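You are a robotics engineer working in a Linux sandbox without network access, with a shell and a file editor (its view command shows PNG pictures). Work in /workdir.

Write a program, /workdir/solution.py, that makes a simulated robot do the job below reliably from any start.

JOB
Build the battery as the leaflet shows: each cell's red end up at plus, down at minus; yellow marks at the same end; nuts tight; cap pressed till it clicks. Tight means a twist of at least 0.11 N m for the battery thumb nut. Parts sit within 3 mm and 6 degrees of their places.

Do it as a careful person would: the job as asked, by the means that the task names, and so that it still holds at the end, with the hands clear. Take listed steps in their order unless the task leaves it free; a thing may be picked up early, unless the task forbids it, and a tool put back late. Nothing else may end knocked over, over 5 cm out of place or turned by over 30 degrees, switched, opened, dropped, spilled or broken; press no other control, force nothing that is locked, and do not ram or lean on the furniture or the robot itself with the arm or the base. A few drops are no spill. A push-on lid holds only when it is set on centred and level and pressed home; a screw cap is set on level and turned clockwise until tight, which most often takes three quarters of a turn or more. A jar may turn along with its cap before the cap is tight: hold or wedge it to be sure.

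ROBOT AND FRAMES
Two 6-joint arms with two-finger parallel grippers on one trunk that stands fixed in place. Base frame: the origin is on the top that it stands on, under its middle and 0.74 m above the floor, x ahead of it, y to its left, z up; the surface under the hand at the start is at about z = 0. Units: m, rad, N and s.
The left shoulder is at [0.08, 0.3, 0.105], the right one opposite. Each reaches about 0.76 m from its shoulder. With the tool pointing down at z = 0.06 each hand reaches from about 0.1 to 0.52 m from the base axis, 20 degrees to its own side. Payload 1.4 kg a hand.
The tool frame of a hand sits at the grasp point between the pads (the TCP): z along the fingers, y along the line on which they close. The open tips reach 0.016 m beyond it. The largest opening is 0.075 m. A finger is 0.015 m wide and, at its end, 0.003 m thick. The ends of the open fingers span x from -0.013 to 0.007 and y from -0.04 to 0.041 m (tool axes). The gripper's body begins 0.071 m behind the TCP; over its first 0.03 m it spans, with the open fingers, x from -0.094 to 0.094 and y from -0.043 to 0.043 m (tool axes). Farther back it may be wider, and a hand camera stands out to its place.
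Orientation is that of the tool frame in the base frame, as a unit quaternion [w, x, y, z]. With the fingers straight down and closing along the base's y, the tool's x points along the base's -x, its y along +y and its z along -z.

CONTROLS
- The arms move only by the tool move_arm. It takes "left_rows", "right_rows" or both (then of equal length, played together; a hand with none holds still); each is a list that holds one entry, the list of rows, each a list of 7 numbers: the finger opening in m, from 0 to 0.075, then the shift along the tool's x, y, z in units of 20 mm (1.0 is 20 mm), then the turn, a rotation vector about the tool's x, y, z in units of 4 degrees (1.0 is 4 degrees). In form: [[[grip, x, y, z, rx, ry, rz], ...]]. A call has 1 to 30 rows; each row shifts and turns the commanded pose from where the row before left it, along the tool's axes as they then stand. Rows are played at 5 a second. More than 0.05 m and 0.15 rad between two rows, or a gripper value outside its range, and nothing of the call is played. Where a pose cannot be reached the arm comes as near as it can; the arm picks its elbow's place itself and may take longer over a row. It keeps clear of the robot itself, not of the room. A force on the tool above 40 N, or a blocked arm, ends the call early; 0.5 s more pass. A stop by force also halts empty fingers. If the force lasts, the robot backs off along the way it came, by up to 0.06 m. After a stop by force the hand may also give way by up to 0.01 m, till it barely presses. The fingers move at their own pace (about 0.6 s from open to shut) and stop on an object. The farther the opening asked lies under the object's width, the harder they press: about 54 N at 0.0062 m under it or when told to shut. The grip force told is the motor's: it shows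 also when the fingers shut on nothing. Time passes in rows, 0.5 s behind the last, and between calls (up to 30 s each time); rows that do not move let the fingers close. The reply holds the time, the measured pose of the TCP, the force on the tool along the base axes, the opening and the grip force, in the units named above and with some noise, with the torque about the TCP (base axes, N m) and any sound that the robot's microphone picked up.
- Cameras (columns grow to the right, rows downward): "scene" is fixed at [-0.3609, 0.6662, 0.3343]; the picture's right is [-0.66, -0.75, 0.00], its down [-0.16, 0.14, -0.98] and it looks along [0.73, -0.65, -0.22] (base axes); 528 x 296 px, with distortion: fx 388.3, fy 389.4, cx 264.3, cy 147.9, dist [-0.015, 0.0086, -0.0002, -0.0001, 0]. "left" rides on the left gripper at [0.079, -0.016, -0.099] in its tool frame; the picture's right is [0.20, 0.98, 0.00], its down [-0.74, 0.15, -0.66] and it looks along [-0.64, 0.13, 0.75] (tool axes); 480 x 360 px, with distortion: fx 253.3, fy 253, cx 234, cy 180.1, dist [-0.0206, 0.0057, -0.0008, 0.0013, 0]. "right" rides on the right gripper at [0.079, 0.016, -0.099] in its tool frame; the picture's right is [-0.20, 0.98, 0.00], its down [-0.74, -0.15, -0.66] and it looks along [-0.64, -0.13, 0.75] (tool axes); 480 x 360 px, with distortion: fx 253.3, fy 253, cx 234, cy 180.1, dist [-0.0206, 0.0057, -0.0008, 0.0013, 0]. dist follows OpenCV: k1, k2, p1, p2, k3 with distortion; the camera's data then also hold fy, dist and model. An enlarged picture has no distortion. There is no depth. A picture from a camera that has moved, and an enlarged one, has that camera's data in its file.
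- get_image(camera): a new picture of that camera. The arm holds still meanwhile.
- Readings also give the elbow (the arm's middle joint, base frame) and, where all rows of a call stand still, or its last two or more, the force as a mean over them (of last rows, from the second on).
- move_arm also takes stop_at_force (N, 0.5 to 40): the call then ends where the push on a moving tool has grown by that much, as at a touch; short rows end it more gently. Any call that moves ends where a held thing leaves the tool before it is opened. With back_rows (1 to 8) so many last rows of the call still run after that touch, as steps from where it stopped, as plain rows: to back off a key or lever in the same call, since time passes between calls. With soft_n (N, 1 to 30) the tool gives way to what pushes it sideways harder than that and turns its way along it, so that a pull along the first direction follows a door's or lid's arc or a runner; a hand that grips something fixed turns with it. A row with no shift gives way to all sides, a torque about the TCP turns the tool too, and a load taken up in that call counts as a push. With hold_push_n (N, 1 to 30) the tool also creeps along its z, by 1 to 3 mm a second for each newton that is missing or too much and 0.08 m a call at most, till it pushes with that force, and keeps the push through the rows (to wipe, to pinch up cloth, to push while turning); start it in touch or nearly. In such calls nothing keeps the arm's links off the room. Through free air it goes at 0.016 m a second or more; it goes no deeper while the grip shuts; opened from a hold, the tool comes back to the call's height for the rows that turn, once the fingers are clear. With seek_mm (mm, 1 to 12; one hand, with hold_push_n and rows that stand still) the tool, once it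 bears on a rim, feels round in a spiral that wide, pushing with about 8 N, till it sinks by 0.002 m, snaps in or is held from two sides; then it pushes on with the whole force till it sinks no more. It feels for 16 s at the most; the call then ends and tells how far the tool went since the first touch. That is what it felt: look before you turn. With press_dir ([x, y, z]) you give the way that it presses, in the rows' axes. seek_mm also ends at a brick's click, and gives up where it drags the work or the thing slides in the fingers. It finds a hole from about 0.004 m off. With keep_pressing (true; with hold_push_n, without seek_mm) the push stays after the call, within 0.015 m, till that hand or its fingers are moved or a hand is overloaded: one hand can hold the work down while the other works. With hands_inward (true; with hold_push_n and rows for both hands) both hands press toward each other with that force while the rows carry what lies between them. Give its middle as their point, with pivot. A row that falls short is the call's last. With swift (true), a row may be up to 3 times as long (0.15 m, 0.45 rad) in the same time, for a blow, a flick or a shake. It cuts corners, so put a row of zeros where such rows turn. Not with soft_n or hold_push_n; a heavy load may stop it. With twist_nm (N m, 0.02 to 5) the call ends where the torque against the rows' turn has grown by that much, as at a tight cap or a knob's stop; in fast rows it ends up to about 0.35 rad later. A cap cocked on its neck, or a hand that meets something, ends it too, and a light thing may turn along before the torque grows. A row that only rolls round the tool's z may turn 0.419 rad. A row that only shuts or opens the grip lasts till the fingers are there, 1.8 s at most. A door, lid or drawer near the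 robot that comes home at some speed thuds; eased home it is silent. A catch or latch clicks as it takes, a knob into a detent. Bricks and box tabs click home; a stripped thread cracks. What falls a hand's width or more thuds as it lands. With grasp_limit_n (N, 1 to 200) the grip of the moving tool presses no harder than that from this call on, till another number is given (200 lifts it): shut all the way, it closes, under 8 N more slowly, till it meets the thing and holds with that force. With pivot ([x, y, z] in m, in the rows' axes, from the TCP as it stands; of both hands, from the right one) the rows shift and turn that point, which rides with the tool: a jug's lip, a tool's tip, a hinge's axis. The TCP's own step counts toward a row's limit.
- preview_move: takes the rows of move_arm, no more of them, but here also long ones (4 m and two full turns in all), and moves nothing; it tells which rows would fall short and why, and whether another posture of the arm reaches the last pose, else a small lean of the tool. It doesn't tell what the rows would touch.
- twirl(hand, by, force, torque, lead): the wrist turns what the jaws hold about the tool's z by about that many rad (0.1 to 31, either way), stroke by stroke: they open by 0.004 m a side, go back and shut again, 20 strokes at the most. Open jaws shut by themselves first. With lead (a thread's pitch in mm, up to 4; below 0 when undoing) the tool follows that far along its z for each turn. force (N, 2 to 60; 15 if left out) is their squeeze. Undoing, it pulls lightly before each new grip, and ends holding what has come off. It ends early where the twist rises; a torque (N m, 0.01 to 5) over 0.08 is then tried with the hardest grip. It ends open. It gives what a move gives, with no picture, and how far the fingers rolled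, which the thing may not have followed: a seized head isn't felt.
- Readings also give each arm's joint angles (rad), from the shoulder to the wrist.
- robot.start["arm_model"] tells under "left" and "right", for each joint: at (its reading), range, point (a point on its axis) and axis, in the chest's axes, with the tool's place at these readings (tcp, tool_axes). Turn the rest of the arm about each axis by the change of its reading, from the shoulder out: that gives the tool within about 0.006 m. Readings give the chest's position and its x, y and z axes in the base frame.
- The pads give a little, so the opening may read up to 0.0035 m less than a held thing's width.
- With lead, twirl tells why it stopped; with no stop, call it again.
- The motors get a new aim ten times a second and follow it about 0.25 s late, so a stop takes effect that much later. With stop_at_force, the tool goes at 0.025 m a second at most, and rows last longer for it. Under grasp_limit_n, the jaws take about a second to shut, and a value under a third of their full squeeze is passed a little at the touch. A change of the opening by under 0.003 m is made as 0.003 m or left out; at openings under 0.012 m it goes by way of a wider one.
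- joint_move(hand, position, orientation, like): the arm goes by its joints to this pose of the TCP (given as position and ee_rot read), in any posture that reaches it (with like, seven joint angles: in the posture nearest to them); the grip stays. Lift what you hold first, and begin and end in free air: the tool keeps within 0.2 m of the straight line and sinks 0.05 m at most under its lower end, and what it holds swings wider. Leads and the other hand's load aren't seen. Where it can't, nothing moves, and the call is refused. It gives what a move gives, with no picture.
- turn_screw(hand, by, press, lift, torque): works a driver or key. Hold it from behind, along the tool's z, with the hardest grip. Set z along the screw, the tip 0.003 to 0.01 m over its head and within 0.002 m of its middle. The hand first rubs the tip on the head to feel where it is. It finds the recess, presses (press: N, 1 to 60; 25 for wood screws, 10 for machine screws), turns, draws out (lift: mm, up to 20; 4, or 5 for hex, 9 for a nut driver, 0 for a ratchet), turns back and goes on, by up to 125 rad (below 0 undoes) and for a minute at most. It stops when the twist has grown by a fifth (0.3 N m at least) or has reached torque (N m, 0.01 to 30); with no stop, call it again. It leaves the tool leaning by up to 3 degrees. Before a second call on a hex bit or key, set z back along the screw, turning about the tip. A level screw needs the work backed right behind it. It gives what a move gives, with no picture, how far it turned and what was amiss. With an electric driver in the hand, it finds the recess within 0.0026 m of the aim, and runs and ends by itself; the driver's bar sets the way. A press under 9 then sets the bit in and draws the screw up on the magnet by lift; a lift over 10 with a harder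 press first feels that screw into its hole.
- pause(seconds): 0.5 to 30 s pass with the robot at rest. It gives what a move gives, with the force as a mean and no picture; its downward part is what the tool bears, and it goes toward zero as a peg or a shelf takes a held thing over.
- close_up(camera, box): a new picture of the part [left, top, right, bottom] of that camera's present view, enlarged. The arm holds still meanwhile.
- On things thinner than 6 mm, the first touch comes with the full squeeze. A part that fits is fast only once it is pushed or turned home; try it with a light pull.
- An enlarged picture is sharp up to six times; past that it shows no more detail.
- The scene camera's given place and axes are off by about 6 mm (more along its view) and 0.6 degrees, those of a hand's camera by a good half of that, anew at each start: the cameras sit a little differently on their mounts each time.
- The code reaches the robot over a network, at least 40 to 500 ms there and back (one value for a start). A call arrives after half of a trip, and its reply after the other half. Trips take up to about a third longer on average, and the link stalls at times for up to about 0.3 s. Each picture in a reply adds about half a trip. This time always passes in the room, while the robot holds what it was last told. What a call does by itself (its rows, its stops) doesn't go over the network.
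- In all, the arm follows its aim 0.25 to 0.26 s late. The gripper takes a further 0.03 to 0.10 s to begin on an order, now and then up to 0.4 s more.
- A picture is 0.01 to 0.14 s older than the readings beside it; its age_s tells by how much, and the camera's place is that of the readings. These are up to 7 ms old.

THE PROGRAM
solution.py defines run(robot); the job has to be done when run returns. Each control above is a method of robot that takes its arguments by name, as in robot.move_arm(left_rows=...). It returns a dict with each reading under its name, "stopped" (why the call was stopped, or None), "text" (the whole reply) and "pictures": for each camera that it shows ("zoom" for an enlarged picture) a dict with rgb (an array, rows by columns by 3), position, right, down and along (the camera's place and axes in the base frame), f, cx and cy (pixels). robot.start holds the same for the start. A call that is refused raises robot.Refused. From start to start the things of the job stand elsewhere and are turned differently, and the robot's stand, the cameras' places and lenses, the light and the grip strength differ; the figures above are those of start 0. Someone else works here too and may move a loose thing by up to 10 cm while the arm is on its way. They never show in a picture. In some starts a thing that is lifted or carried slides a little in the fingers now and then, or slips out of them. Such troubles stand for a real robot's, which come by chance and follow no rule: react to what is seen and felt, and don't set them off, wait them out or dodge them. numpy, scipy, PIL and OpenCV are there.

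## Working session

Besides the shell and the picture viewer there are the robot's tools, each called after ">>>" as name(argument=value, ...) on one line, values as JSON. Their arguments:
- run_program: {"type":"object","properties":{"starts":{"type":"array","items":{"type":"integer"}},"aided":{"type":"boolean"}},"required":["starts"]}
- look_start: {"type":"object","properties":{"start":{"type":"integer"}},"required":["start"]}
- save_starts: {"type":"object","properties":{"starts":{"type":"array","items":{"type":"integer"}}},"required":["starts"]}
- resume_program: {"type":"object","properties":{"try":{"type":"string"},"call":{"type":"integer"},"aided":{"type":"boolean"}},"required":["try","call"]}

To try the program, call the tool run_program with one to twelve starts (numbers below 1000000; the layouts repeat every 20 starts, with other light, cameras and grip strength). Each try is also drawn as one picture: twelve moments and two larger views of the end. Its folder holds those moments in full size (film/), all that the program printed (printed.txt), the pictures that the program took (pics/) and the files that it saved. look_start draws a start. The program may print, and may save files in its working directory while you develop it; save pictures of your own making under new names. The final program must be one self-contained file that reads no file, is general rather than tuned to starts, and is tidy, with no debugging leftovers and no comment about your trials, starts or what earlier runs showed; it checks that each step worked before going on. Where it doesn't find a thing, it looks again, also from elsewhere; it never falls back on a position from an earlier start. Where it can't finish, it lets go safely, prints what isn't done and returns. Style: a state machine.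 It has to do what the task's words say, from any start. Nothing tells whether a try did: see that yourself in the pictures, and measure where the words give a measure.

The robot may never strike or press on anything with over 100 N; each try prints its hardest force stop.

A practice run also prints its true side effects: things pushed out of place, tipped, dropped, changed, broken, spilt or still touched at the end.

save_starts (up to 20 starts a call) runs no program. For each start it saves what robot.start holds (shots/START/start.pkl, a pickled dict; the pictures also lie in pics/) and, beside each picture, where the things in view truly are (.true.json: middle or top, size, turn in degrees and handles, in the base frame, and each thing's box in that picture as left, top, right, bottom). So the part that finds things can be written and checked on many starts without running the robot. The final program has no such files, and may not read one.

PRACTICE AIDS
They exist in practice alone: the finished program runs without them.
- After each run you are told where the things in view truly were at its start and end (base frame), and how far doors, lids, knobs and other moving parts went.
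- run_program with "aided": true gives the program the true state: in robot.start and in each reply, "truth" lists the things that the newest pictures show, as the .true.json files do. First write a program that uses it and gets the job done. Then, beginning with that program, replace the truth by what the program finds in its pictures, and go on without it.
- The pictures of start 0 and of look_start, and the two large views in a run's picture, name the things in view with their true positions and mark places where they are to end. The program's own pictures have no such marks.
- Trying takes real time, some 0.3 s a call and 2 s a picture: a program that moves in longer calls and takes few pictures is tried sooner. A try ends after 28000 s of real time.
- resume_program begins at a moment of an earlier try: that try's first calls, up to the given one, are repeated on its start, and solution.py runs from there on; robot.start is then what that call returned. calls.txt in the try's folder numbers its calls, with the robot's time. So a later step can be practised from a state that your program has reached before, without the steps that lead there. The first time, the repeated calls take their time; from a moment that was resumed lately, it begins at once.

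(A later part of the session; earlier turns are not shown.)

```bash
cd /workdir && cat src/s4_arm.py
```

```text
# ---------------------------------------------------------------------------------------------
# The arms: kinematics, calibration and plain moves

JOINTS = [0, 1, 3, 4, 5, 6]
LINK_MASSES = np.array([1.47, 0.98, 0.47, 0.4, 0.7])
RAISED = np.array([-0.5, 1.8, 1.5, math.pi / 2, 0])
ROW_UNITS = np.r_[[0.02] * 3, [4 * DEG] * 3]
STIFFNESS = 1100

# What the calibration estimates for each arm, and how far each value is expected from zero.
OFFSETS, FLEX, PLAY, BASE, MOUNT = slice(0, 6), slice(6, 12), slice(12, 18), slice(18, 24), slice(24, 30)
ERROR_SPREAD = np.r_[np.array([2, 1, 1, 3.5, 2, 2]) * DEG, np.array([0.001, 0.15, 0.3, 0.4, 0.7, 0.001]) * DEG,
                     np.array([0.12, 0.03, 0.05, 0.05, 0.05, 0.05]) * DEG, spread((10, 8, 6), 1), spread(4, 0.4)]
PLAY_WIDTH = 0.15 * DEG


class Arm:
    """One arm.  Its poses are true ones: the readings with the calibrated errors taken out."""

    def __init__(self, link, side):
        self.link, self.side = link, side
        start = link.reading
        model, chest = start['arm_model'][side], np.array(start['chest position'])
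        self.rest = np.array(model['at'])[JOINTS]
        self.limits = np.array(model['range'])[JOINTS]
        self.points = np.array(model['point'])[JOINTS] + chest
        self.axes = unit(np.array(model['axis'])[JOINTS])
        self.tool = frame_of_axes(*model['tool_axes'], np.array(model['tcp']) + chest)
        tool, self.upright_points, axes = (a[0] for a in self.chain([0, 0, 0, 0, math.pi / 2, 0]))
        self.signs = np.sign([axes[0, 2], axes[4, 0], axes[5, 2]])
        self.wrist = np.r_[self.upright_points[5, :2], self.upright_points[4, 2]] - tool[:3, 3]
        self.wrist_length = self.upright_points[4, 2] - self.upright_points[3, 2]
        self.foot = self.points[0] * (1, 1, 0)
        picture = start['pictures'][side]
        self.lens = picture['f'], np.array([picture['cx'], picture['cy']]), np.array(picture['rgb'].shape[1::-1])
        self.mount = inverse(self.read_pose) @ camera_pose(picture)
        self.errors = np.zeros(len(ERROR_SPREAD))
        self.tint = np.zeros(3, np.float32)
        self.grip = FULL_GAP
        self.trailing = self.joints
        self.home = np.r_[self.joints[0], RAISED]
        self.held = self.hold = self.width = None

    @property
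    def read_pose(self):
        w, x, y, z = self.link.reading[self.side + '_ee_rot']
        return frame(self.link.reading[self.side + '_position'], Rotation.from_quat([x, y, z, w]).as_rotvec())

    @property
    def joints(self):
        return np.array(self.link.reading[self.side + '_joint angles'])[JOINTS]

    @property
    def gap(self):
        return self.link.reading[self.side + '_finger_gap']

    @property
    def slack(self):
        """Where each joint stands in its play, from -1 to 1."""
        return (self.joints - self.trailing) / PLAY_WIDTH

    @property
    def pose(self):
        return self.error(self.joints, self.slack) @ self.read_pose

    @property
    def camera(self):
        """The camera's pose in the tool frame."""
        return nudged(self.mount, self.errors[MOUNT])

    def note_reading(self):
        self.trailing = np.clip(self.trailing, self.joints - PLAY_WIDTH, self.joints + PLAY_WIDTH)
        if self.held:
            self.held.pose = self.pose @ self.hold

    def chain(self, joints):
        """Tool poses, joint points and joint axes for rows of joint angles."""
        joints = np.atleast_2d(joints)
        turns = frame(turn=(joints - self.rest)[..., None] * self.axes)
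        turns[..., :3, 3] = self.points - (turns[..., :3, :3] @ self.points[..., None])[..., 0]
        pose = np.tile(np.eye(4), (len(joints), 1, 1))
        points, axes = [], []
        for k in range(6):
            points.append(apply(pose, self.points[k]))
            axes.append(pose[:, :3, :3] @ self.axes[k])
            pose = pose @ turns[:, k]
        return pose @ self.tool, np.stack(points, 1), np.stack(axes, 1)

    def nominal_joints(self, poses):
        """Joint angles for read poses, and the angle left to the nearest limit (below 0: no reach)."""
        upright = self.upright_points
        wrist = apply(poses, self.wrist) - self.foot
        swing = np.arctan2(wrist[:, 1], wrist[:, 0])
        turn = (spin(-swing) @ poses)[:, :3, :3]
        pitch = np.arctan2(turn[:, 0, 2], turn[:, 2, 2]) % (2 * math.pi)
        side = -np.arcsin(np.clip(turn[:, 1, 2], -1, 1))
        roll = np.arctan2(turn[:, 1, 0], turn[:, 1, 1])
        out = length(wrist[:, :2]) - self.wrist_length * np.sin(pitch) - (upright[1, 0] - upright[0, 0])
        up = wrist[:, 2] - self.wrist_length * np.cos(pitch) - upright[1, 2]
        upper, fore = length(upright[2] - upright[1]), upright[3] - upright[2]
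        cosine = (out ** 2 + up ** 2 - upper ** 2 - fore @ fore) / (2 * upper * length(fore))
        bend = np.arccos(np.clip(cosine, -1, 1))
        shoulder = np.arctan2(out, up) - np.arctan2(length(fore) * np.sin(bend), upper + length(fore) * cosine)
        elbow = bend - math.atan2(fore[0], fore[2])
        joints = np.c_[self.signs[0] * swing, shoulder, elbow, pitch - shoulder - elbow,
                       math.pi / 2 + self.signs[1] * side, self.signs[2] * roll]
        room = np.minimum(joints - self.limits[:, 0], self.limits[:, 1] - joints).min(1)
        return joints, np.minimum(room, bend - 0.3)

    def error(self, joints, slack=0.0, errors=None):
        """What carries the read tool pose to the true one: joint offsets, sag, play and the stand's lean."""
        errors = self.errors if errors is None else errors
        tool, points, axes = self.chain(joints)
        centres = np.stack([points[:, 1:3].mean(1), points[:, 2:4].mean(1), points[:, 3:5].mean(1),
                            points[:, 5], apply(tool, (-0.044, 0, -0.09))], 1)
        weights = -9.8 * LINK_MASSES * (np.arange(1, 6) >= np.arange(6)[:, None])
        levers = np.cross(centres[:, None] - points[:, :, None], EZ)
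        load = np.einsum('njlk,njk,jl->nj', levers, axes, weights)
        true = self.chain(joints + errors[OFFSETS] + errors[FLEX] * load + errors[PLAY] * slack)[0]
        result = nudged(frame(self.foot), errors[BASE]) @ frame(-self.foot) @ true @ inverse(tool)
        return result if np.ndim(joints) == 2 else result[0]

    def solve(self, poses):
        """Joint angles, room to the limits and the poses to command, for true poses."""
        poses = commands = np.reshape(poses, (-1, 4, 4))
        for _ in range(2):
            commands = inverse(self.error(self.nominal_joints(commands)[0])) @ poses
        return *self.nominal_joints(commands), commands

    def spheres(self, joints):
        """True tool poses, and spheres along the upper arm, forearm and wrist."""
        tool, points, _ = self.chain(joints)
        error = self.error(np.atleast_2d(joints))
        centres = [points[:, a] + t * (points[:, a + 1] - points[:, a])
                   for a, stations in ((1, (0, 0.25, 0.5, 0.75, 1)), (2, (0.25, 0.5, 0.75, 1)), (3, (1,)))
                   for t in stations]
        centres = np.stack(centres + [points[:, 5], apply(tool, self.wrist)], 1)
        return error @ tool, centres, np.array([0.05] * 5 + [0.045] * 4 + [0.05, 0.04, 0.04])

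    def rows(self, start, end, step, turn):
        """Rows that shift and turn the commanded pose as from one pose straight to another."""
        way = change(start, end)
        count = max(1, math.ceil(length(way[:3]) / step), math.ceil(length(way[3:]) / turn))
        shifts = way[:3] @ frame(turn=np.outer(np.arange(count) / count, way[3:]))[:, :3, :3]
        return [[self.grip, *(np.r_[shift, way[3:]] / count / ROW_UNITS).tolist()] for shift in shifts]

    def still(self, count=1):
        return [[self.grip] + [0.0] * 6] * count

    def play(self, rows, **options):
        """Plays rows; gives the reason if they were stopped."""
        for first in range(0, len(rows), 30):
            batch = {self.side + '_rows': [rows[first:first + 30]]}
            stopped = self.link.call('move_arm', **batch, **options)['stopped']
            if stopped:
                return stopped
        return None

    def move(self, rows):
        stopped = self.play(rows)
        if stopped:
            raise Setback(f'the {self.side} arm was {stopped}')

    def follow(self, path):
        """Moves along straight lines in joint space."""
        rows, last = [], self.read_pose
        for start, end in zip(path, path[1:]):
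            count = 1 + int(np.abs(end - start).max() / 0.02)
            poses = self.chain(np.linspace(start, end, count + 1)[1:])[0]
            for pose, after in zip(poses, [*poses[1:], None]):
                if after is None or np.any(length(change(last, after).reshape(2, 3)) > (0.04, 0.145)):
                    rows += self.rows(last, pose, 0.045, 0.148)
                    last = pose
            rows += self.still()
        self.move(rows)

    def glide(self, pose, step=0.01):
        """Moves the command in a straight line by what the tool lacks of a pose."""
        if self.solve(pose)[1][0] < 0:
            raise Setback(f'the {self.side} arm cannot reach far enough')
        self.move(self.rows(self.pose, pose, step, 0.08))

    def settle(self, pose, tolerance=1 * MM, tries=3):
        """Brings the tool to a pose in free air, as closely as friction allows."""
        for _ in range(tries):
            self.glide(pose)
            if length(self.pose[:3, 3] - pose[:3, 3]) < tolerance:
                return

    def steer_down(self, pose, stride=2 * MM):
        """Sinks to a pose in free air by short steps; joints that keep moving take corrections best."""
        for _ in range(3 + int((self.pose[2, 3] - pose[2, 3]) / stride)):
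            height = self.pose[2, 3] - pose[2, 3]
            if height < 0.7 * MM:
                return
            self.glide(shifted(pose, max(height - stride, 0) * EZ))

    def sink(self, depth, force):
        """Sinks straight down by a depth, or till it presses with a force; gives the depth that is left."""
        goal, spare = self.pose[2, 3] - depth, force / STIFFNESS
        while depth > 0.5 * MM and spare > 0.8 * MM:
            stride = min(depth + 0.3 * MM, spare, 0.008)
            self.glide(shifted(self.pose, -stride * EZ), 2.5 * MM)
            spare -= stride - (depth - (self.pose[2, 3] - goal))
            depth = self.pose[2, 3] - goal
        return depth

    def ease(self):
        """Takes back a downward push."""
        for _ in range(4):
            push = self.link.reading[self.side + '_contact_force'][2]
            if push < 3:
                return
            self.move(self.rows(self.pose, shifted(self.pose, (push - 1.5) / STIFFNESS * EZ), 0.01, 1) + self.still(2))

    def set_grip(self, gap, **options):
        self.grip = float(np.clip(gap, 0, FULL_GAP))
        self.play(self.still(2), **options)


class Link:
    """The robot, with its latest readings."""

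    def __init__(self, robot):
        self.robot, self.reading = robot, robot.start
        self.arms = [Arm(self, 'left'), Arm(self, 'right')]

    def call(self, control, **arguments):
        try:
            reply = getattr(self.robot, control)(**arguments)
        except self.robot.Refused as refusal:
            raise Setback(f'{control} was refused: {refusal}')
        if 'left_position' in reply:
            self.reading = reply
            for arm in self.arms:
                arm.note_reading()
        return reply


class Calibration:
    """Kalman filter over both arms' errors and the cradle's place, fed by sightings of the cradle."""

    def __init__(self, arms):
        self.arms = arms
        self.state = np.zeros(2 * len(ERROR_SPREAD) + 3)
        self.covariance = np.diag(np.r_[ERROR_SPREAD, ERROR_SPREAD, 1, 1, 1] ** 2)

    @staticmethod
    def cradle_pose(state):
        return frame((state[-3], state[-2], 0), (0, 0, state[-1]))

    def forget_place(self, pose):
        """The cradle may have moved; the pose is where it seems to be now."""
        self.state[-3:] = *pose[:2, 3], heading(pose)
        self.covariance[-3:] = self.covariance[:, -3:] = 0
        self.covariance[-3:, -3:] = np.diag([0.1, 0.1, 0.3]) ** 2

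    def update(self, view, fit):
        """Takes in one fit of the cradle, unless it disagrees with what is known."""
        arm = view.arm
        own = self.arms.index(arm) * len(ERROR_SPREAD) + np.arange(len(ERROR_SPREAD))

        def predict(state):
            errors = state[own]
            camera = arm.error(view.joints, view.slack, errors) @ view.read_pose @ nudged(arm.mount, errors[MOUNT])
            return change(fit.pivot, view.pose @ inverse(camera) @ self.cradle_pose(state) @ inverse(fit.pose) @ fit.pivot)

        state, slopes = self.state, np.zeros((6, len(self.state)))
        for _ in range(3):
            miss = predict(state)
            for index in (*own, -3, -2, -1):
                slopes[:, index] = (predict(state + 1e-5 * (np.arange(len(state)) == index % len(state))) - miss) / 1e-5
            jitter = slopes[:, own[MOUNT]] * spread(0.3, 0.1)
            scatter = slopes @ self.covariance @ slopes.T + 2 * fit.covariance + jitter @ jitter.T
            gain = self.covariance @ slopes.T @ np.linalg.inv(scatter)
            surprise = slopes @ (state - self.state) - miss
            state = self.state + gain @ surprise
        if surprise @ np.linalg.solve(scatter, surprise) > 40:
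            return False
        self.state, self.covariance = state, self.covariance - gain @ scatter @ gain.T
        for arm, errors in zip(self.arms, state[:-3].reshape(2, -1)):
            arm.errors = errors
        return True
```

```bash
cd /workdir && cat src/s5_room.py
```

```text
# ---------------------------------------------------------------------------------------------
# The room: what stands where, and how to move without touching it

HORIZON = 0.08
CLUTTER_TOP = 0.105
JOINT_WEIGHTS = np.array([1.5, 1.5, 1.2, 0.7, 0.7, 0.5])
JOINT_MARGIN = 2.5 * DEG
MAST = np.array([(0, 0, 0.02, 0.06), (0, 0, 0.07, 0.05), *[(-0.25 * z + 0.02, 0, z, 0.04) for z in np.arange(0.11, 0.5, 0.04)]])
DOWN = frame(turn=(0, math.pi, 0))


class Room:
    def __init__(self, arms):
        self.arms = arms
        self.things = []
        self.screens = []
        self.doubt = 0.05

    def of_kind(self, *kinds):
        return [thing for thing in self.things if thing.kind in kinds]

    def besides(self, *things):
        return [thing for thing in self.things + self.screens if thing not in things]

    def floor_at(self, point):
        for tray in self.of_kind(KIT_TRAY, CELL_TRAY):
            if np.all(np.abs(apply(inverse(tray.pose), point)[:2]) < tray.kind.high[:2]):
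                return TRAY_FLOOR
        return 0.0

    def clearance(self, centres, radii, skip=(), floor=True):
        """Least distance from the table and the things, for each of several sets of spheres."""
        shape = centres.shape[:2]
        points, radii = centres.reshape(-1, 3), np.broadcast_to(radii, shape).ravel()
        bottoms = points[:, 2] - radii
        gaps = np.minimum(bottoms if floor else np.inf + bottoms, HORIZON)
        low = np.flatnonzero(bottoms < CLUTTER_TOP + 0.03)
        low_points, low_radii = points[low], radii[low]
        for thing in self.besides(*skip):
            if thing in self.screens:
                gaps = np.minimum(gaps, thing.distance(points) - radii - 0.005)
            else:
                reach = length(thing.kind.high - thing.kind.middle) + 0.03
                near = low[((low_points - thing.middle) ** 2).sum(1) < (reach + low_radii) ** 2]
                gaps[near] = np.minimum(gaps[near], thing.distance(points[near]) - radii[near])
        return gaps.reshape(shape).min(1)

    def other(self, arm):
        return self.arms[arm is self.arms[0]]

    def robot_clearance(self, arm, tools, centres, radii, parked=False):
        """Least distance of an arm from the mast, its own foot and the other arm, as it is or parked."""
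        other = self.other(arm)
        tool, its_centres, its_radii = other.spheres(other.home if parked else other.joints)
        fixed = np.vstack([MAST, np.c_[its_centres[0], its_radii],
                           np.c_[apply(tool[0], HAND_BULK[:, :3]), HAND_BULK[:, 3]],
                           np.r_[other.foot + 0.04 * EZ, 0.06], np.r_[arm.foot + 0.04 * EZ, 0.06]])
        moving = np.concatenate([apply(tools, HAND_BULK[:, :3]), centres[:, 3:]], axis=1)
        gaps = length(moving[:, :, None] - fixed[:, :3]) - fixed[:, 3] - np.r_[HAND_BULK[:, 3], radii[3:]][:, None]
        return gaps.min((1, 2))

    def arm_clearance(self, arm, joints):
        """Least distance of an arm, its hand and its load from everything, and the hand's lowest point."""
        tools, centres, radii = arm.spheres(joints)
        spheres = hand_spheres(arm.gap)
        if arm.held:
            load = apply(arm.hold, arm.held.kind.hull)
            spheres = np.r_[spheres, np.c_[load, np.zeros(len(load))]]
        hand = apply(tools, spheres[:, :3])
        gaps = np.min([self.clearance(hand, spheres[:, 3], [arm.held]),
                       self.clearance(centres[:, 1:], radii[1:], [arm.held]),
                       self.robot_clearance(arm, tools, centres, radii)], axis=0)
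        return gaps, (hand[..., 2] - spheres[:, 3]).min(1), tools[:, :3, 3]

    def route(self, arm, goal, ceiling):
        """Joint waypoints that keep clear of things and, away from both ends, above the ceiling."""
        ends = np.array([arm.joints, goal])
        end_gaps, end_lows, end_places = self.arm_clearance(arm, ends)

        def is_clear(joints):
            gaps, lows, places = self.arm_clearance(arm, joints)
            away = places[:, None] - end_places
            wanted = np.minimum((end_gaps - 0.002 + 0.25 * length(away)).min(1), 0.01 + self.doubt)
            height = np.minimum((end_lows - 0.02 + length(away[..., :2])).min(1), ceiling)
            return (gaps >= wanted) & (lows >= height)

        def line_is_clear(start, end):
            count = 2 + int(np.abs((end - start) * JOINT_WEIGHTS).max() / 0.03)
            return is_clear(np.linspace(start, end, count)).all()

        if line_is_clear(*ends):
            return list(ends)
        shares = np.clip(RANDOM.uniform(-0.5, 1.5, (400, 1)), 0, 1)
        nodes = ends[0] + shares * (ends[1] - ends[0]) + RANDOM.normal(size=(400, 6)) * RANDOM.uniform(0.05, 0.5, (400, 1))
        nodes = np.clip(nodes, arm.limits[:, 0] + JOINT_MARGIN, arm.limits[:, 1] - JOINT_MARGIN)
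        nodes = nodes[(np.abs(nodes[:, 4] - math.pi / 2) < 1.3) & (nodes[:, 2] < 2.6)]
        gaps, lows, _ = self.arm_clearance(arm, nodes)
        nodes = np.r_[ends, nodes[(gaps > 0.015 + self.doubt) & (lows > ceiling + 0.01)][:90]]
        costs = length((nodes[:, None] - nodes) * JOINT_WEIGHTS) + 0.2
        checked = {}
        for _ in range(400):
            distances, previous = dijkstra(costs, indices=1, return_predecessors=True)
            if np.isinf(distances[0]):
                break
            path = [0]
            while path[-1] != 1:
                path.append(previous[path[-1]])
            for edge in zip(path, path[1:]):
                if edge not in checked:
                    checked[edge] = line_is_clear(*nodes[list(edge)])
                if not checked[edge]:
                    costs[edge] = costs[edge[::-1]] = np.inf
                    break
            else:
                return list(nodes[path])
        return None

    def travel(self, arm, goal):
        """Takes an arm to joint angles, high over the work if there is such a way."""
        path = self.route(arm, goal, CLUTTER_TOP) or self.route(arm, goal, 0.0)
        if not path:
            raise Setback(f'there is no free way for the {arm.side} arm')
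        arm.follow(path)

    def park(self, arm):
        if np.abs(arm.joints - arm.home).max() > 0.05:
            self.travel(arm, arm.home)

    def give_way_to(self, arm):
        self.park(self.other(arm))


# ---------------------------------------------------------------------------------------------
# Looking for things

PARTS = {CELL: 6, HOLDER: 1, COVER: 1, BLOCK: 1, BAR: 2, CAP: 1, NUT: 2}
SURE = {CAP: 0.75, NUT: 0.45}
FLOOR_CELL = 0.004
FLOOR_GRID = np.stack(np.meshgrid(np.arange(-0.3, 1.1, FLOOR_CELL), np.arange(-1, 1, FLOOR_CELL), [0.0],
                                  indexing='ij'), -1)[:, :, 0]


def match_on_floor(inner_map, outer_map, size, turns, open_behind=False):
    """Pose of the rectangle that best fills with the inner map and is bordered by the outer one."""
    half = int((length(np.array(size)) / 2 + 0.03) / FLOOR_CELL)
    offsets = np.stack(np.meshgrid(*[np.arange(-half, half + 1) * FLOOR_CELL] * 2, indexing='ij'), -1)
    best = -np.inf, None
    for turn in turns:
        local = offsets @ spin(turn)[:2, :2]
        over = (np.abs(local) - np.array(size) / 2).max(-1)
        inner = (over < 0) * np.where(over > -0.025, 1, 0.3)
        outer = (over > 0) & (over < 0.025) & ~(open_behind & (local[..., 0] > size[0] / 4))
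        scores = sum(cv2.filter2D(image, -1, (mask / mask.sum()).astype(np.float32), borderType=cv2.BORDER_CONSTANT)
                     for image, mask in ((inner_map, inner), (outer_map, outer))) / 2
        cell = np.unravel_index(scores.argmax(), scores.shape)
        if scores[cell] > best[0]:
            best = scores[cell], frame(FLOOR_GRID[cell], (0, 0, turn))
    return best[1]


class Eyes:
    """Takes pictures with the hand cameras and keeps the room up to date."""

    def __init__(self, link, room):
        self.link, self.room, self.arms = link, room, link.arms
        self.calibration = Calibration(self.arms)
        self.wide_views = []
        self.green = None
        self.mirages = []

    def shoot(self, arm, points=None):
        """A picture of the whole view, or enlarged round some points."""
        focal, centre, size = arm.lens
        width, middle = size[0], size / 2
        if points is not None:
            local = apply(inverse(arm.pose @ arm.camera), points)
            pixels = np.clip(focal * local[:, :2] / np.maximum(local[:, 2:], 0.02) + centre, 0, size)
            width = np.clip((np.ptp(pixels, axis=0) * size[0] / size).max() + 12, size[0] / 6, size[0])
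            middle = (pixels.min(0) + pixels.max(0)) / 2
        box = math.ceil(width / 4) * 4 * size / size[0]
        corner = np.clip(middle - box / 2, 0, size - box).astype(int)
        reply = self.link.call('close_up', camera=arm.side, box=[int(v) for v in (*corner, *(corner + box))])
        view = View(arm, reply['pictures']['zoom'])
        if points is None:
            self.wide_views.append(view)
        return view

    def framed(self, arm, tools, points):
        """Share of the points that lie in the picture and clear of the fingers, for each tool pose."""
        focal, centre, size = arm.lens
        in_tool = apply(inverse(tools), points)
        local = apply(inverse(arm.camera), in_tool)
        pixels = focal * local[..., :2] / np.maximum(local[..., 2:], 1e-3) + centre
        share = cast(arm.camera[:3, 3], in_tool.reshape(-1, 3), [(frame(), hand_hulls(arm.gap))])[0]
        return (np.all((pixels > 8) & (pixels < size - 8), axis=-1) & (share.reshape(len(tools), -1) > 1)).mean(1)

    def unhidden(self, eye, points, skip):
        bodies = [(thing.pose, thing.kind.bulk) for thing in self.room.besides(*skip)]
        return cast(eye, points, bodies)[0] > 0.97

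    def viewpoints(self, arm, points, distances, count=3000):
        """Random postures, high over the work, from which the arm's camera sees the points."""
        focal, centre, size = arm.lens
        tilts = RANDOM.normal(size=(count, 3)) * (0.45, 0.45, 0)
        tools = frame(turn=tilts) @ spin(RANDOM.uniform(0, 2 * math.pi, count)) @ DOWN
        pixels = RANDOM.uniform((0.15, 0.1), (0.85, 0.5), (count, 2)) * size
        rays = unit(np.c_[(pixels - centre) / focal, np.ones(count)]) * RANDOM.uniform(*distances, (count, 1))
        tools[:, :3, 3] = points.mean(0) - (tools[:, :3, :3] @ apply(arm.camera, rays)[..., None])[..., 0]
        tools = tools[tools[:, 2, 3] > CLUTTER_TOP + TIP_Z + self.room.doubt]
        joints, room, _ = arm.solve(tools)
        keep = (room > 2 * JOINT_MARGIN) & (np.abs(joints[:, 4] - math.pi / 2) < 1.1)
        if keep.any():
            gaps, lows, _ = self.room.arm_clearance(arm, joints[keep])
            keep[keep] = ((gaps > 0.015 + self.room.doubt) & (lows > CLUTTER_TOP + self.room.doubt)
                          & (self.framed(arm, tools[keep], points) > 0.95))
        return joints[keep], apply(tools[keep], arm.camera[:3, 3])

    def look(self, points, skip=(), arms=None, near=0.3, avoid=(), wider=0.0):
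        """An enlarged picture of some points; an arm moves if no camera sees them well.

        Avoid lists places of the camera that the new one should differ from.
        """
        arms = [arm for arm in arms or self.arms if not arm.held]
        middle = points.mean(0)

        def faults(eyes):
            sight = eyes - middle
            repeats = sum(unit(sight) @ unit(eye - middle) > math.cos(20 * DEG) for eye in avoid)
            return 12 * np.maximum(length(sight) - near, 0) + 10 * np.maximum(0.75 - unit(sight)[:, 2], 0) + 4 * repeats

        options = []
        for arm in arms:
            eye = apply(arm.pose, arm.camera[:3, 3])
            if self.framed(arm, arm.pose[None], points)[0] > 0.95:
                options.append((faults(eye[None])[0], arm, None, eye))
        if not any(option[0] < 0.5 and self.unhidden(option[3], points, skip).mean() > 0.85 for option in options):
            for arm in arms:
                joints, eyes = self.viewpoints(arm, points, (0.16, max(near, length(middle - arm.foot))))
                costs = 0.5 + faults(eyes) + length((joints - arm.joints) * JOINT_WEIGHTS)
                options += [(costs[k], arm, joints[k], eyes[k]) for k in np.argsort(costs)[:25]]
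        if not options:
            return None
        _, arm, joints, _ = min(options, key=lambda option: option[0] + 8 * (~self.unhidden(option[3], points, skip)).mean())
        if joints is not None:
            self.room.give_way_to(arm)
            self.room.travel(arm, joints)
        return self.shoot(arm, np.r_[points, around(middle, wider)])

    def floor_map(self, test, height=0.0, favour=1):
        """From above, from -1 to 1: how surely the points at a height show where a test of the picture holds."""
        votes, total = np.zeros((2, *FLOOR_GRID.shape[:2]), np.float32)
        for view in self.wide_views:
            view.settle()
            match, seen = view.look_up(test(view), FLOOR_GRID + height * EZ)
            weight = seen * (0.3 * view.eye[2] / length(view.eye - FLOOR_GRID) ** 2) ** 2
            votes += weight * np.where(match, favour, -1)
            total += weight * np.where(match, favour, 1)
        return votes / (total + 5e-3)

    def map_fixtures(self):
        """Finds the leaflet, with the wall behind it, and the two trays."""
        green = self.green = self.floor_map(View.shows_table)
        beige = np.minimum(-green, 0.75 + 0.25 * self.floor_map(View.shows_tray))
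        low = (self.floor_map(View.shows_table, 0.12) > 0.1) | (FLOOR_GRID[..., 0] < 0.15)
        tall = np.where(low, -1, -self.floor_map(View.shows_table, 0, 3)).astype(np.float32)
        printed = self.floor_map(View.shows_print, 0.06, 2)
        stand = match_on_floor(tall + 0.5 * printed, -0.6 * tall, (LEAFLET_DEPTH, 0.42),
                               np.arange(-60, 61, 2) * DEG, open_behind=True)
        self.room.screens = [Thing(LEAFLET, stand @ frame(-LEAFLET_DEPTH / 2 * EX, -LEAFLET_SLOPE * EY)),
                             Thing(WALL, stand @ frame(LEAFLET_DEPTH / 2 * EX))]
        self.room.things = self.room.besides(*self.room.screens, *self.room.of_kind(KIT_TRAY, CELL_TRAY))
        for screen in self.room.screens:
            beige[screen.distance(FLOOR_GRID) < 0] = -1
        for kind in (KIT_TRAY, CELL_TRAY):
            tray = Thing(kind, match_on_floor(beige, green, 2 * kind.high[:2], np.arange(0, 180, 3) * DEG))
            beige[tray.distance(FLOOR_GRID) < 0.01] = -1
            self.room.things.append(tray)

    def recognise(self, view, kind, skip=()):
        """Things of a kind in a picture, leaving out the known ones and the leaflet's drawings."""
        known = self.room.besides(*skip)
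        found = detect(view, kind, known, self.room.floor_at, self.room.doubt)
        solid = [thing for thing in known if thing.kind not in (KIT_TRAY, CELL_TRAY)]
        return [thing for thing in found if not any(thing.overlaps(other) for other in solid)]

    def calibrate(self, arm, cradle, count):
        """Shows the cradle to an arm's camera from postures that differ as much as they can."""
        self.room.give_way_to(arm)
        visited, used = [arm.joints], 0
        for _ in range(2 * count):
            outline = apply(cradle.pose, CRADLE.corners)
            joints, eyes = self.viewpoints(arm, outline, (0.2, max(0.35, length(cradle.middle - arm.foot))))
            if not len(joints):
                break
            novelty = length(joints[:, None] - np.array(visited)).min(1) - 0.25 * length(joints - arm.joints)
            best = next((k for k in np.argsort(-novelty) if unit(eyes[k] - cradle.middle)[2] > 0.45
                         and self.unhidden(eyes[k], outline, [cradle]).mean() > 0.8), 0)
            visited.append(joints[best])
            self.room.travel(arm, joints[best])
            view = self.shoot(arm, around(cradle.middle, 0.075 + 0.03 / (1 + used)))
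            used += self.learn(view, cradle)
            self.shoot(arm)
            if used == count:
                return
        if used < count / 2:
            raise Setback(f'the {arm.side} camera has seen too little of the cradle')

    def learn(self, view, cradle):
        for sighted in detect(view, CRADLE, [], lambda point: 0.0, 0.05)[:1]:
            fit = Fit([sighted], [view], [], frame(sighted.middle), spread(15, 5), (1.5, 1, 0.6))
            if fit.support > 0.6 and self.calibration.update(view, fit):
                cradle.pose = self.calibration.cradle_pose(self.calibration.state)
                return True
        return False

    def search_spots(self, focus):
        """Places on the table within reach, those nearest to the points of the focus first."""
        spots = FLOOR_GRID[::10, ::10].reshape(-1, 3) + 0.012 * EZ
        reach = np.min([length(spots - arm.foot) for arm in self.arms], axis=0)
        spots = spots[(reach > 0.08) & (reach < 0.7) & (spots[:, 0] > -0.1) & (length(spots) > 0.07)]
        for thing in self.room.besides(*self.room.of_kind(KIT_TRAY, CELL_TRAY)):
            spots = spots[thing.distance(spots) > 0]
        return spots[np.argsort(length(spots[:, None] - np.array(focus)).min(1))]

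    def sweep(self, focus, width=0.1):
        """Pictures that cover the table bit by bit, starting at the focus."""
        spots = self.search_spots(focus)
        while len(spots):
            view = self.look(around(spots[0], 0.035), near=0.36, wider=width)
            covered = np.arange(len(spots)) == 0
            if view:
                yield view
                seen = self.unhidden(view.eye, spots, []) & (length(spots - view.eye) < 0.5)
                for offset in around(np.zeros(3), 0.022):
                    seen &= view.look_up(view.free, spots + offset)[1]
                covered |= seen
            spots = spots[~covered]

    def refit_trays(self):
        for tray in self.room.of_kind(KIT_TRAY, CELL_TRAY):
            outline = apply(tray.pose, tray.kind.bulk[0].rim)
            views = sorted(self.wide_views, key=lambda view: -view.look_up(view.free, outline)[1].mean()
                           / length(view.eye - tray.middle))[:5]
            fit = Fit([tray], views, self.room.besides(tray), tray.pose, spread((15, 15, 0.2), (0.1, 0.1, 6)),
                      (12, 8, 5, 3, 2))
            if fit.support > 0.4:
                fit.accept()

    def lacking(self):
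        return [kind for kind, count in PARTS.items() if len(self.room.of_kind(kind)) < count]

    def note_parts(self, view):
        """Adds the missing parts that a picture shows, once an enlarged one bears them out."""
        for kind in self.lacking():
            for sighted in self.recognise(view, kind):
                if kind not in self.lacking() or any(sighted.overlaps(other) for other in self.mirages):
                    continue
                close = self.shoot(view.arm, around(sighted.middle, kind.radius + 0.01))
                found = self.recognise(close, kind)
                if found and found[0].merit > SURE.get(kind, 0.55):
                    self.room.things.append(found[0])

    def search(self, focus, kinds, pictures=70):
        """Looks over the table, from the focus outward, till no part of the kinds is missing."""
        for number, view in enumerate(self.sweep(focus)):
            self.note_parts(view)
            if number == pictures or not set(kinds) & set(self.lacking()):
                return

    def refit(self, view, things, pivot, tight, loose):
        """Corrects the pose of a rigid group, with more leeway if that suits far better; gives the fit's support."""
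        others = self.room.besides(*things)
        fit = Fit(things, [view], others, pivot, tight, (3, 2, 1.2, 0.8, 0.6))
        if fit.support < 0.75:
            wide = Fit(things, [view], others, pivot, loose, (8, 5, 3, 2, 1, 0.6))
            if wide.support > max(fit.support + 0.12, 0.65):
                fit = wide
        if fit.support < 0.4 or fit.count < 20:
            return 0.0
        fit.accept()
        return fit.support

    def track(self, arm, thing):
        """Brings a loose thing's pose up to date from where the camera is; forgets it if it has gone."""
        view = self.shoot(arm, around(thing.middle, thing.kind.radius + 0.01))
        support = self.refit(view, [thing], frame(thing.middle), spread((2.5, 2.5, 0.7), (0.7, 0.7, 4)),
                             spread((6, 6, 2), 10))
        if support > 0.8 or support > 0.5 and view.colour_score(thing.kind, thing.pose[None])[0] > 0.45:
            return
        self.room.things.remove(thing)
        self.note_parts(self.shoot(arm))
        raise Setback(f'the {thing.kind.name} is no longer where it was')

    def check_hold(self, arm, view):
        """Measures how a thing sits between the fingers."""
        thing = arm.held
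        thing.pose = view.tool @ arm.hold
        pads = view.tool @ frame((TIP_Z - 6 * MM) * EZ)
        if not self.refit(view, [thing], pads, spread((1, 1.5, 1), 0.7), spread((4, 1.5, 5), (1.5, 12, 1.5))):
            return False
        arm.hold = inverse(view.tool) @ thing.pose
        arm.note_reading()
        return True
```

```bash
cd /workdir && cat src/s6_plan.py src/s7_hands.py src/s8_job.py dev/x1.py
```

```text
# ---------------------------------------------------------------------------------------------
# Planning how to hold a thing, and where to set it down for a new hold

STEEPEST = 62 * DEG
BACK_OFF = 0.03
LIFT = 0.028
REGRASP_COST = 10


class Grips:
    """The ways to hold a kind of thing: tool poses in its frame, with their widths and costs.

    Each spot gives a height on the thing's z, the axis that the fingers close along, the side
    that the hand comes from, the width held and a cost.
    """

    def __init__(self, kind, *spots):
        rows = []
        for height, closing, side, width, cost in spots:
            hand = hand_spheres((width + 3) * MM)
            for angle in np.arange(-90, 91, 15) * DEG:
                z = -side * spin(angle, closing)[:3, 2]
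                for y in (closing, -closing):
                    for bite, extra in ((4.5 * MM, 0), (2 * MM, 1.5)):
                        pose = frame_of_axes(np.cross(y, z), y, z, height * MM * EZ - (TIP_Z - bite) * z)
                        if np.all(Thing(kind, frame()).distance(apply(pose, hand[:, :3])) > hand[:, 3]):
                            rows.append((pose, width * MM, cost + extra))
        self.poses, self.widths, self.costs = (np.array(column) for column in zip(*rows))
        self.spins = spin(np.arange(0, 360, 360 / (kind.symmetry or 24)) * DEG)


GRIPS = {kind: Grips(kind, *spots) for kind, spots in {
    CRADLE: [(28, EY, 1, 58, 0)],
    CELL: [(63.5, EY, 1, 21, 0), (6.5, EY, -1, 21, 0)],
    HOLDER: [(9, EY, 1, 58, 0)],
    COVER: [(8, EY, 1, 58, 0)],
    BAR: [(8.5, EY, 1, 11, 0), (9, EX, 1, 26, 1)],
    BLOCK: [(17.5, EX, 1, 8, 0), (17.5, EY, 1, 16, 1), (8, EX, 1, 16, 0.5), (8, EY, 1, 42, 1)],
    NUT: [(7.5, EY, 1, 17.4, 0), (10, EY, 1, 17.4, 1)],
    CAP: [(9, EX, 1, 14, 0), (9, EY, 1, 22, 0.5)]}.items()}


def backed_off(tool, distance=BACK_OFF):
    return tool @ frame(-distance * EZ)


class Place:
    """Where a hand takes a thing or lets go of it.

    The thing gets there by the offsets, the last one first.  The hand may lean by up to the
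    given angle there, and opens by one of the margins on each side.
    """

    def __init__(self, pose, cost=0.0, offsets=(LIFT * EZ,), steepest=STEEPEST, margins=(6 * MM, 3.5 * MM)):
        self.pose, self.cost, self.offsets, self.steepest, self.margins = pose, cost, offsets, steepest, margins


class Stance:
    """An arm's tool pose and opening at a place."""

    def __init__(self, place, arm, tool, width, margin):
        self.place, self.arm, self.tool, self.width = place, arm, tool, width
        self.opening = min(width + 2 * margin, FULL_GAP)


class Planner:
    """Searches the graph of places and holds for the way that takes a thing to its goal."""

    def __init__(self, room, eyes):
        self.room, self.eyes, self.arms = room, eyes, room.arms
        self.recent = []

    def relays(self, thing, goal, count):
        """Free places, well within the table, where the thing could be set down."""
        near, wide = (cv2.blur(self.eyes.green, (size, size)) for size in (11, 35))
        reach = np.array([length(FLOOR_GRID - arm.foot) for arm in self.arms])
        good = (near > 0.3) & (wide > 0) & (reach.min(0) > 0.16) & (reach.min(0) < 0.42) & (FLOOR_GRID[..., 0] > 0.08)
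        spots, odds = FLOOR_GRID[good], np.where(reach.max(0) < 0.45, 4.0, 1.0)[good]
        places = []
        for number, rest in enumerate(thing.kind.rests if len(spots) else []):
            chosen = spots[RANDOM.choice(len(spots), 4 * count, p=odds / odds.sum())]
            poses = frame(chosen) @ spin(RANDOM.uniform(0, 2 * math.pi, len(chosen))) @ rest
            gaps = self.room.clearance(apply(poses, thing.kind.hull), 0.0, [thing], floor=False)
            costs = REGRASP_COST + (number > 0) + 150 * np.maximum(0.03 - gaps, 0) + 5 * length(chosen - goal.pose[:3, 3])
            places += [Place(poses[k], costs[k]) for k in np.flatnonzero(gaps > 0.015)[:count]]
        return places

    def rate(self, arm, thing, place, tools, width):
        """The best of some tool poses at a place, and what its nearness to limits and things costs."""
        ways = [tools, backed_off(tools, BACK_OFF if place.steepest == STEEPEST else 0.01)]
        ways += [shifted(tools, offset) for offset in place.offsets]
        joints, room, _ = arm.solve(np.concatenate(ways))
        poses, centres, radii = arm.spheres(joints)
        bulk = np.minimum(self.room.clearance(centres[:, 1:], radii[1:], [thing]),
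                          self.room.robot_clearance(arm, poses, centres, radii, parked=True))
        room, bulk = (values.reshape(len(ways), -1).min(0) for values in (room, bulk))
        best = np.inf, None
        for number, margin in enumerate(place.margins):
            hand = hand_spheres(min(width + 2 * margin, FULL_GAP))
            points = apply(poses, hand[:, :3])
            slack = 0.03 * np.maximum(length(hand[:, :3] - TIP_Z * EZ) - 0.02, 0)
            gaps = self.room.clearance(points, hand[:, 3] + slack, [thing]).reshape(len(ways), -1).min(0)
            costs = number + 0.7 * np.maximum(3 - gaps / MM, 0) + 0.15 * np.maximum(12 - room / DEG, 0)
            costs += 0.3 * length((joints[:len(tools)] - arm.home) * JOINT_WEIGHTS)
            costs[(gaps < 1.2 * MM) | (room < JOINT_MARGIN) | (bulk < 5 * MM)] = np.inf
            if costs.min() < best[0]:
                best = costs.min(), Stance(place, arm, tools[costs.argmin()], width, margin)
        return best

    def search(self, thing, places, holder):
        """Stances along the cheapest way from the first place, or from the hand that holds it, to the last."""
        grips = GRIPS[thing.kind]
        holds = [(arm, k) for arm in self.arms for k in range(len(grips.poses))]
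        poses, widths, prices = grips.poses, grips.widths, grips.costs
        if holder:
            holds.append((holder, len(poses)))
            poses, widths = np.r_[poses, [inverse(holder.hold)]], np.r_[widths, holder.width]
            prices = np.r_[prices, 0]
        nodes = {hold: len(places) + k for k, hold in enumerate(holds)}
        costs = np.full((len(places) + len(holds),) * 2, np.inf)
        turned = (grips.spins[:, None] @ poses).reshape(-1, 4, 4)
        candidates = {}
        for number, place in enumerate(places):
            rise = place.pose[2, :3] @ turned[:, :3, :3]
            level = np.abs(rise[:, 1]) < max(0.14, np.abs(rise[:, 1]).min() + 0.01, 1.2 * abs(np.sin(2 * lean(place.pose))) / 2)
            usable = np.flatnonzero(level & (-rise[:, 2] > math.cos(place.steepest)))
            if not len(usable):
                continue
            tools, grip = place.pose @ turned[usable], usable % len(poses)
            price = prices[grip] + 2 * (1 + rise[usable, 2]) + 3 * np.abs(rise[usable, 1]) + place.cost / 2 + 0.5
            for arm in self.arms:
                near = arm.nominal_joints(inverse(arm.error(arm.home)) @ tools)[1] > -JOINT_MARGIN
                for k in np.unique(grip[near]):
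                    if (arm, k) in nodes:
                        edge, own = (number, nodes[arm, k]), near & (grip == k)
                        costs[edge] = costs[edge[::-1]] = price[own].min()
                        candidates[edge] = arm, thing, place, tools[own], widths[k]
        start, stances = len(costs) - 1 if holder else 0, {}
        for _ in range(600):
            distances, previous = dijkstra(costs, indices=len(places) - 1, return_predecessors=True)
            if np.isinf(distances[start]):
                break
            path = [start]
            while path[-1] != len(places) - 1:
                path.append(previous[path[-1]])
            edges = [(min(pair), max(pair)) for pair in zip(path, path[1:])]
            if all(edge in stances for edge in edges):
                return [stances[edge] for edge in edges]
            for edge in set(edges) - set(stances):
                extra, stances[edge] = self.rate(*candidates[edge])
                costs[edge] = costs[edge[::-1]] = costs[edge] + extra
        return None

    def plan(self, thing, goal):
        """Stances that take a thing to its goal, from where it lies or from the hand that holds it."""
        holder = next((arm for arm in self.arms if arm.held is thing), None)
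        first = [] if holder else [Place(thing.pose)]
        way = self.search(thing, first + [goal], holder)
        if not way and self.recent:
            way = self.search(thing, first + self.recent + [goal], holder)
        for count in (30, 100):
            way = way or self.search(thing, first + self.relays(thing, goal, count) + [goal], holder)
        if not way:
            raise Setback(f'no way was found to bring the {thing.kind.name} to its place')
        self.recent = [stance.place for stance in way[1::2][:None if holder else -1]]
        return way


# ---------------------------------------------------------------------------------------------
# Taking things and setting them down

class Hands:
    def __init__(self, room, eyes):
        self.room, self.eyes = room, eyes

    def go(self, arm, tool):
        (joints,), (room,), _ = arm.solve(tool)
        if room < 0:
            raise Setback(f'the {arm.side} arm cannot reach far enough')
        self.room.give_way_to(arm)
        self.room.travel(arm, joints)

    def take(self, thing, stance):
        """Looks at a thing from just above, grips it, lifts it and measures how it is held."""
        arm, planned = stance.arm, thing.pose
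        arm.set_grip(stance.opening)
        self.go(arm, backed_off(stance.tool))
        self.eyes.track(arm, thing)
        tool = thing.kind.alike(thing.pose, planned) @ inverse(planned) @ stance.tool
        if np.any(np.abs(change(stance.tool, tool)) > spread(8, 8)):
            raise Setback(f'the {thing.kind.name} lies otherwise than was thought')
        arm.settle(backed_off(tool, 0.014), 2 * MM, 2)
        arm.glide(backed_off(tool, 0.005))
        arm.settle(tool, 0.8 * MM, 2)
        arm.set_grip(0)
        if not stance.width - 4.5 * MM < arm.gap < stance.width + 2 * MM:
            self.let_go(arm, stance.opening)
            raise Setback(f'the fingers missed the {thing.kind.name}')
        arm.held, arm.width, arm.hold = thing, stance.width, inverse(arm.pose) @ thing.pose
        arm.glide(shifted(arm.pose, (LIFT + 2 * MM) * EZ), 0.007)
        self.check_hold(arm)

    def check_hold(self, arm, view=None):
        """Makes sure that a thing is still held; if it has slipped out, it is to be searched for."""
        thing = arm.held
        if arm.gap < 3 * MM:
            arm.held = None
            self.room.things.remove(thing)
            raise Setback(f'the {thing.kind.name} has slipped out of the fingers')
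        view = view or self.eyes.shoot(arm, around(thing.middle, thing.kind.radius + 0.005))
        if not self.eyes.check_hold(arm, view):
            raise Setback(f'the {thing.kind.name} is not held as it should be')

    def let_go(self, arm, opening, distance=BACK_OFF):
        arm.ease()
        arm.set_grip(opening)
        arm.held = None
        arm.settle(backed_off(arm.pose, distance), 5 * MM, 2)

    def set_down(self, stance):
        arm, thing = stance.arm, stance.arm.held
        self.go(arm, shifted(stance.tool, LIFT * EZ))
        self.check_hold(arm)
        place = thing.kind.alike(stance.place.pose, thing.pose)
        tool = place @ inverse(arm.hold)
        arm.settle(shifted(tool, 0.012 * EZ), 2 * MM, 2)
        arm.glide(shifted(tool, 0.005 * EZ))
        arm.sink(arm.pose[2, 3] - tool[2, 3] + 3 * MM, 2.5)
        place[:2, 3] += arm.pose[:2, 3] - tool[:2, 3]
        self.let_go(arm, stance.opening)
        thing.pose = place


# ---------------------------------------------------------------------------------------------
# The job

class Step:
    """A part and its place on the cradle; heights are those of the part's underside.

    The part comes by way of the side offset to the height where it enters, and is let go at the
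    release height.
    """

    def __init__(self, name, kind, at, seat, entry, release=None, upturned=False, side=0):
        self.name, self.kind, self.side = name, kind, side * MM
        self.seat, self.entry, self.release = seat * MM, entry * MM, (release or seat) * MM
        self.base = frame(np.r_[at, 0] * MM)
        if upturned:
            self.base = self.base @ frame(kind.high[2] * EZ, math.pi * EX)

    def place(self, cradle, height):
        return cradle.pose @ frame(height * EZ) @ self.base


STEPS = [
    *[Step(f'cell {number + 1}', CELL, at, 4, CRADLE_TOP, 17.5, not is_plus(at), math.copysign(20, at[1]))
      for number, at in enumerate(POCKETS)],
    Step('top holder', HOLDER, (0, 0), 67, ROD_TOP, side=45),
    *[Step(f'link bar {number + 1}', BAR, (-12.5, y), 75, 81, 78.5) for number, y in enumerate((12.5, -12.5))],
    Step('terminal block', BLOCK, (22, 0), 75, 81),
    Step('cover', COVER, (0, 0), 81, ROD_TOP + 2, side=45),
    *[Step(f'thumb nut {number + 1}', NUT, (x, 0), 91, ROD_TOP) for number, x in enumerate((ROD_X, -ROD_X))],
    Step('dust cap', CAP, (22, 0), 91, 97)]


class Job:
    """The state machine: each state does its work and gives the next one."""

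    def __init__(self, robot):
        self.link = Link(robot)
        self.arms = self.link.arms
        self.room = Room(self.arms)
        self.eyes = Eyes(self.link, self.room)
        self.planner = Planner(self.room, self.eyes)
        self.hands = Hands(self.room, self.eyes)
        self.built = []
        self.part = self.stance = None
        self.setbacks = 0

    @property
    def cradle(self):
        return self.built[0]

    @property
    def step(self):
        return STEPS[len(self.built) - 1]

    @property
    def holder(self):
        return next((arm for arm in self.arms if arm.held), None)

    def run(self, state=None):
        state = state or self.survey
        while state:
            try:
                state = state()
            except Setback as setback:
                print(f'{setback}.')
                self.setbacks += 1
                state = self.recover if self.setbacks < 6 else None

    def recover(self):
        if not self.built:
            return self.survey
        return self.carry if self.holder else self.choose_part

    def survey(self):
        for arm in self.arms:
            for swing in (arm.home[0], 35 * DEG, 75 * DEG):
                arm.follow([arm.joints, np.r_[swing, RAISED]])
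                self.eyes.shoot(arm)
            arm.follow([arm.joints, arm.home])
        self.eyes.map_fixtures()
        likely = sorted((guess for view in self.eyes.wide_views for guess in guesses(view, CRADLE, lambda point: 0.0)),
                        key=lambda guess: -guess[0])
        for view in self.eyes.sweep([pose[:3, 3] for _, pose in likely[:2]] or [0.3 * EX]):
            self.built = self.eyes.recognise(view, CRADLE)[:1]
            if self.built:
                self.room.things.append(self.cradle)
                return self.calibrate
        raise Setback('the cradle was not found')

    def calibrate(self):
        self.eyes.calibration.forget_place(self.cradle.pose)
        for arms, count, doubt in ((self.arms, 3, 0.015), (self.arms[::-1], 6, 0.005)):
            for arm in arms:
                self.eyes.calibrate(arm, self.cradle, count)
            self.eyes.map_fixtures()
            self.room.doubt = doubt
        self.eyes.refit_trays()
        return self.take_stock

    def take_stock(self):
        self.eyes.search([tray.middle for tray in self.room.of_kind(KIT_TRAY, CELL_TRAY)], PARTS)
        return self.choose_part

    def goal(self):
        step, sideways = self.step, self.step.side * self.cradle.pose[:3, 1]
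        if step.kind is not CELL:
            foot = min((arm.foot - self.cradle.middle for arm in self.arms), key=length)
            sideways *= np.sign(sideways @ foot)
        rise = (step.entry - step.release) * EZ
        return Place(step.place(self.cradle, step.release), 0, (rise + 3 * MM * EZ, rise + 10 * MM * EZ + sideways),
                     8 * DEG, (2.5 * MM,))

    def choose_part(self):
        if len(self.built) > len(STEPS):
            return None
        kind = self.step.kind
        if kind in self.eyes.lacking():
            self.eyes.search([(self.part or self.cradle).middle], [kind])
        loose = [thing for thing in self.room.of_kind(kind) if thing not in self.built]
        if not loose:
            raise Setback(f'no {kind.name} was found')
        up = self.step.base[:3, 2]
        self.part = min(loose, key=lambda thing: length(thing.middle - self.cradle.middle) - thing.pose[:3, 2] @ up)
        return self.take

    def take(self):
        self.hands.take(self.part, self.planner.plan(self.part, self.goal())[0])
        return self.carry

    def carry(self):
        way = self.planner.plan(self.part, self.goal())
        self.stance = way[0]
        if len(way) > 1:
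            self.hands.set_down(self.stance)
            return self.take
        self.hands.go(self.stance.arm, shifted(self.stance.tool, self.stance.place.offsets[-1]))
        return self.insert

    def track_build(self, view):
        """Brings the cradle's pose, with all that is on it, up to date."""
        level = frame(self.cradle.pose[:3, 3] * (1, 1, 0), heading(self.cradle.pose) * EZ) @ inverse(self.cradle.pose)
        for thing in self.built:
            thing.pose = level @ thing.pose
        if not self.eyes.refit(view, self.built, frame(self.cradle.middle), spread((2, 2, 0.6), (0.25, 0.25, 2)),
                               spread((8, 8, 1), (0.5, 0.5, 8))):
            raise Setback('the cradle is no longer where it was')

    def tool_at(self, height):
        """The tool pose that holds the part over its place."""
        place = self.part.kind.alike(self.step.place(self.cradle, height), self.part.pose)
        return place @ inverse(self.holder.hold)

    def sight(self, whole):
        """Measures the held part, and the build if enough of it shows, in one picture."""
        arm = self.holder
        view = self.eyes.shoot(arm, np.r_[apply(self.part.pose, self.part.kind.corners),
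                                          apply(self.cradle.pose, CRADLE.corners)])
        self.hands.check_hold(arm, view)
        if whole:
            self.track_build(view)

    def insert(self):
        arm, step = self.holder, self.step
        self.sight(True)
        arm.settle(self.tool_at(step.entry + 9 * MM), 1.5 * MM)
        arm.steer_down(self.tool_at(step.entry + 4 * MM))
        self.sight(step.kind not in (HOLDER, COVER))
        arm.steer_down(self.tool_at(step.entry + 0.5 * MM), 1.2 * MM)
        miss = arm.pose[:3, 3] - self.tool_at(step.entry)[:3, 3]
        left = arm.sink(arm.pose[2, 3] - self.tool_at(step.release)[2, 3] + (step.release == step.seat) * 4 * MM, 6)
        print(step.name, 'miss', (miss / MM).round(1), 'left', round(left / MM, 1), 'height', round((arm.pose[2, 3] - self.tool_at(0)[2, 3]) / MM, 1))
        return self.release

    def release(self):
        arm, step = self.holder, self.step
        self.hands.let_go(arm, self.stance.opening, 0.02)
        self.part.pose = step.place(self.cradle, step.seat)
        self.built.append(self.part)
        self.eyes.shoot(arm, apply(self.cradle.pose, CRADLE.corners))
        self.setbacks = 0
        return self.choose_part


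def run(robot):
    Job(robot).run()
STEPS=STEPS[:12]
def _fix(j,*a):
    j.planner.__dict__.setdefault('recent',[])
    for t,s in zip(j.built[1:],STEPS): t.pose=s.place(j.cradle,s.seat)
wrap(Job,'run',before=_fix)
def _stop(j):
    if j.step.kind is NUT: raise KeyError('stop')
wrap(Job,'release',before=_stop)
```

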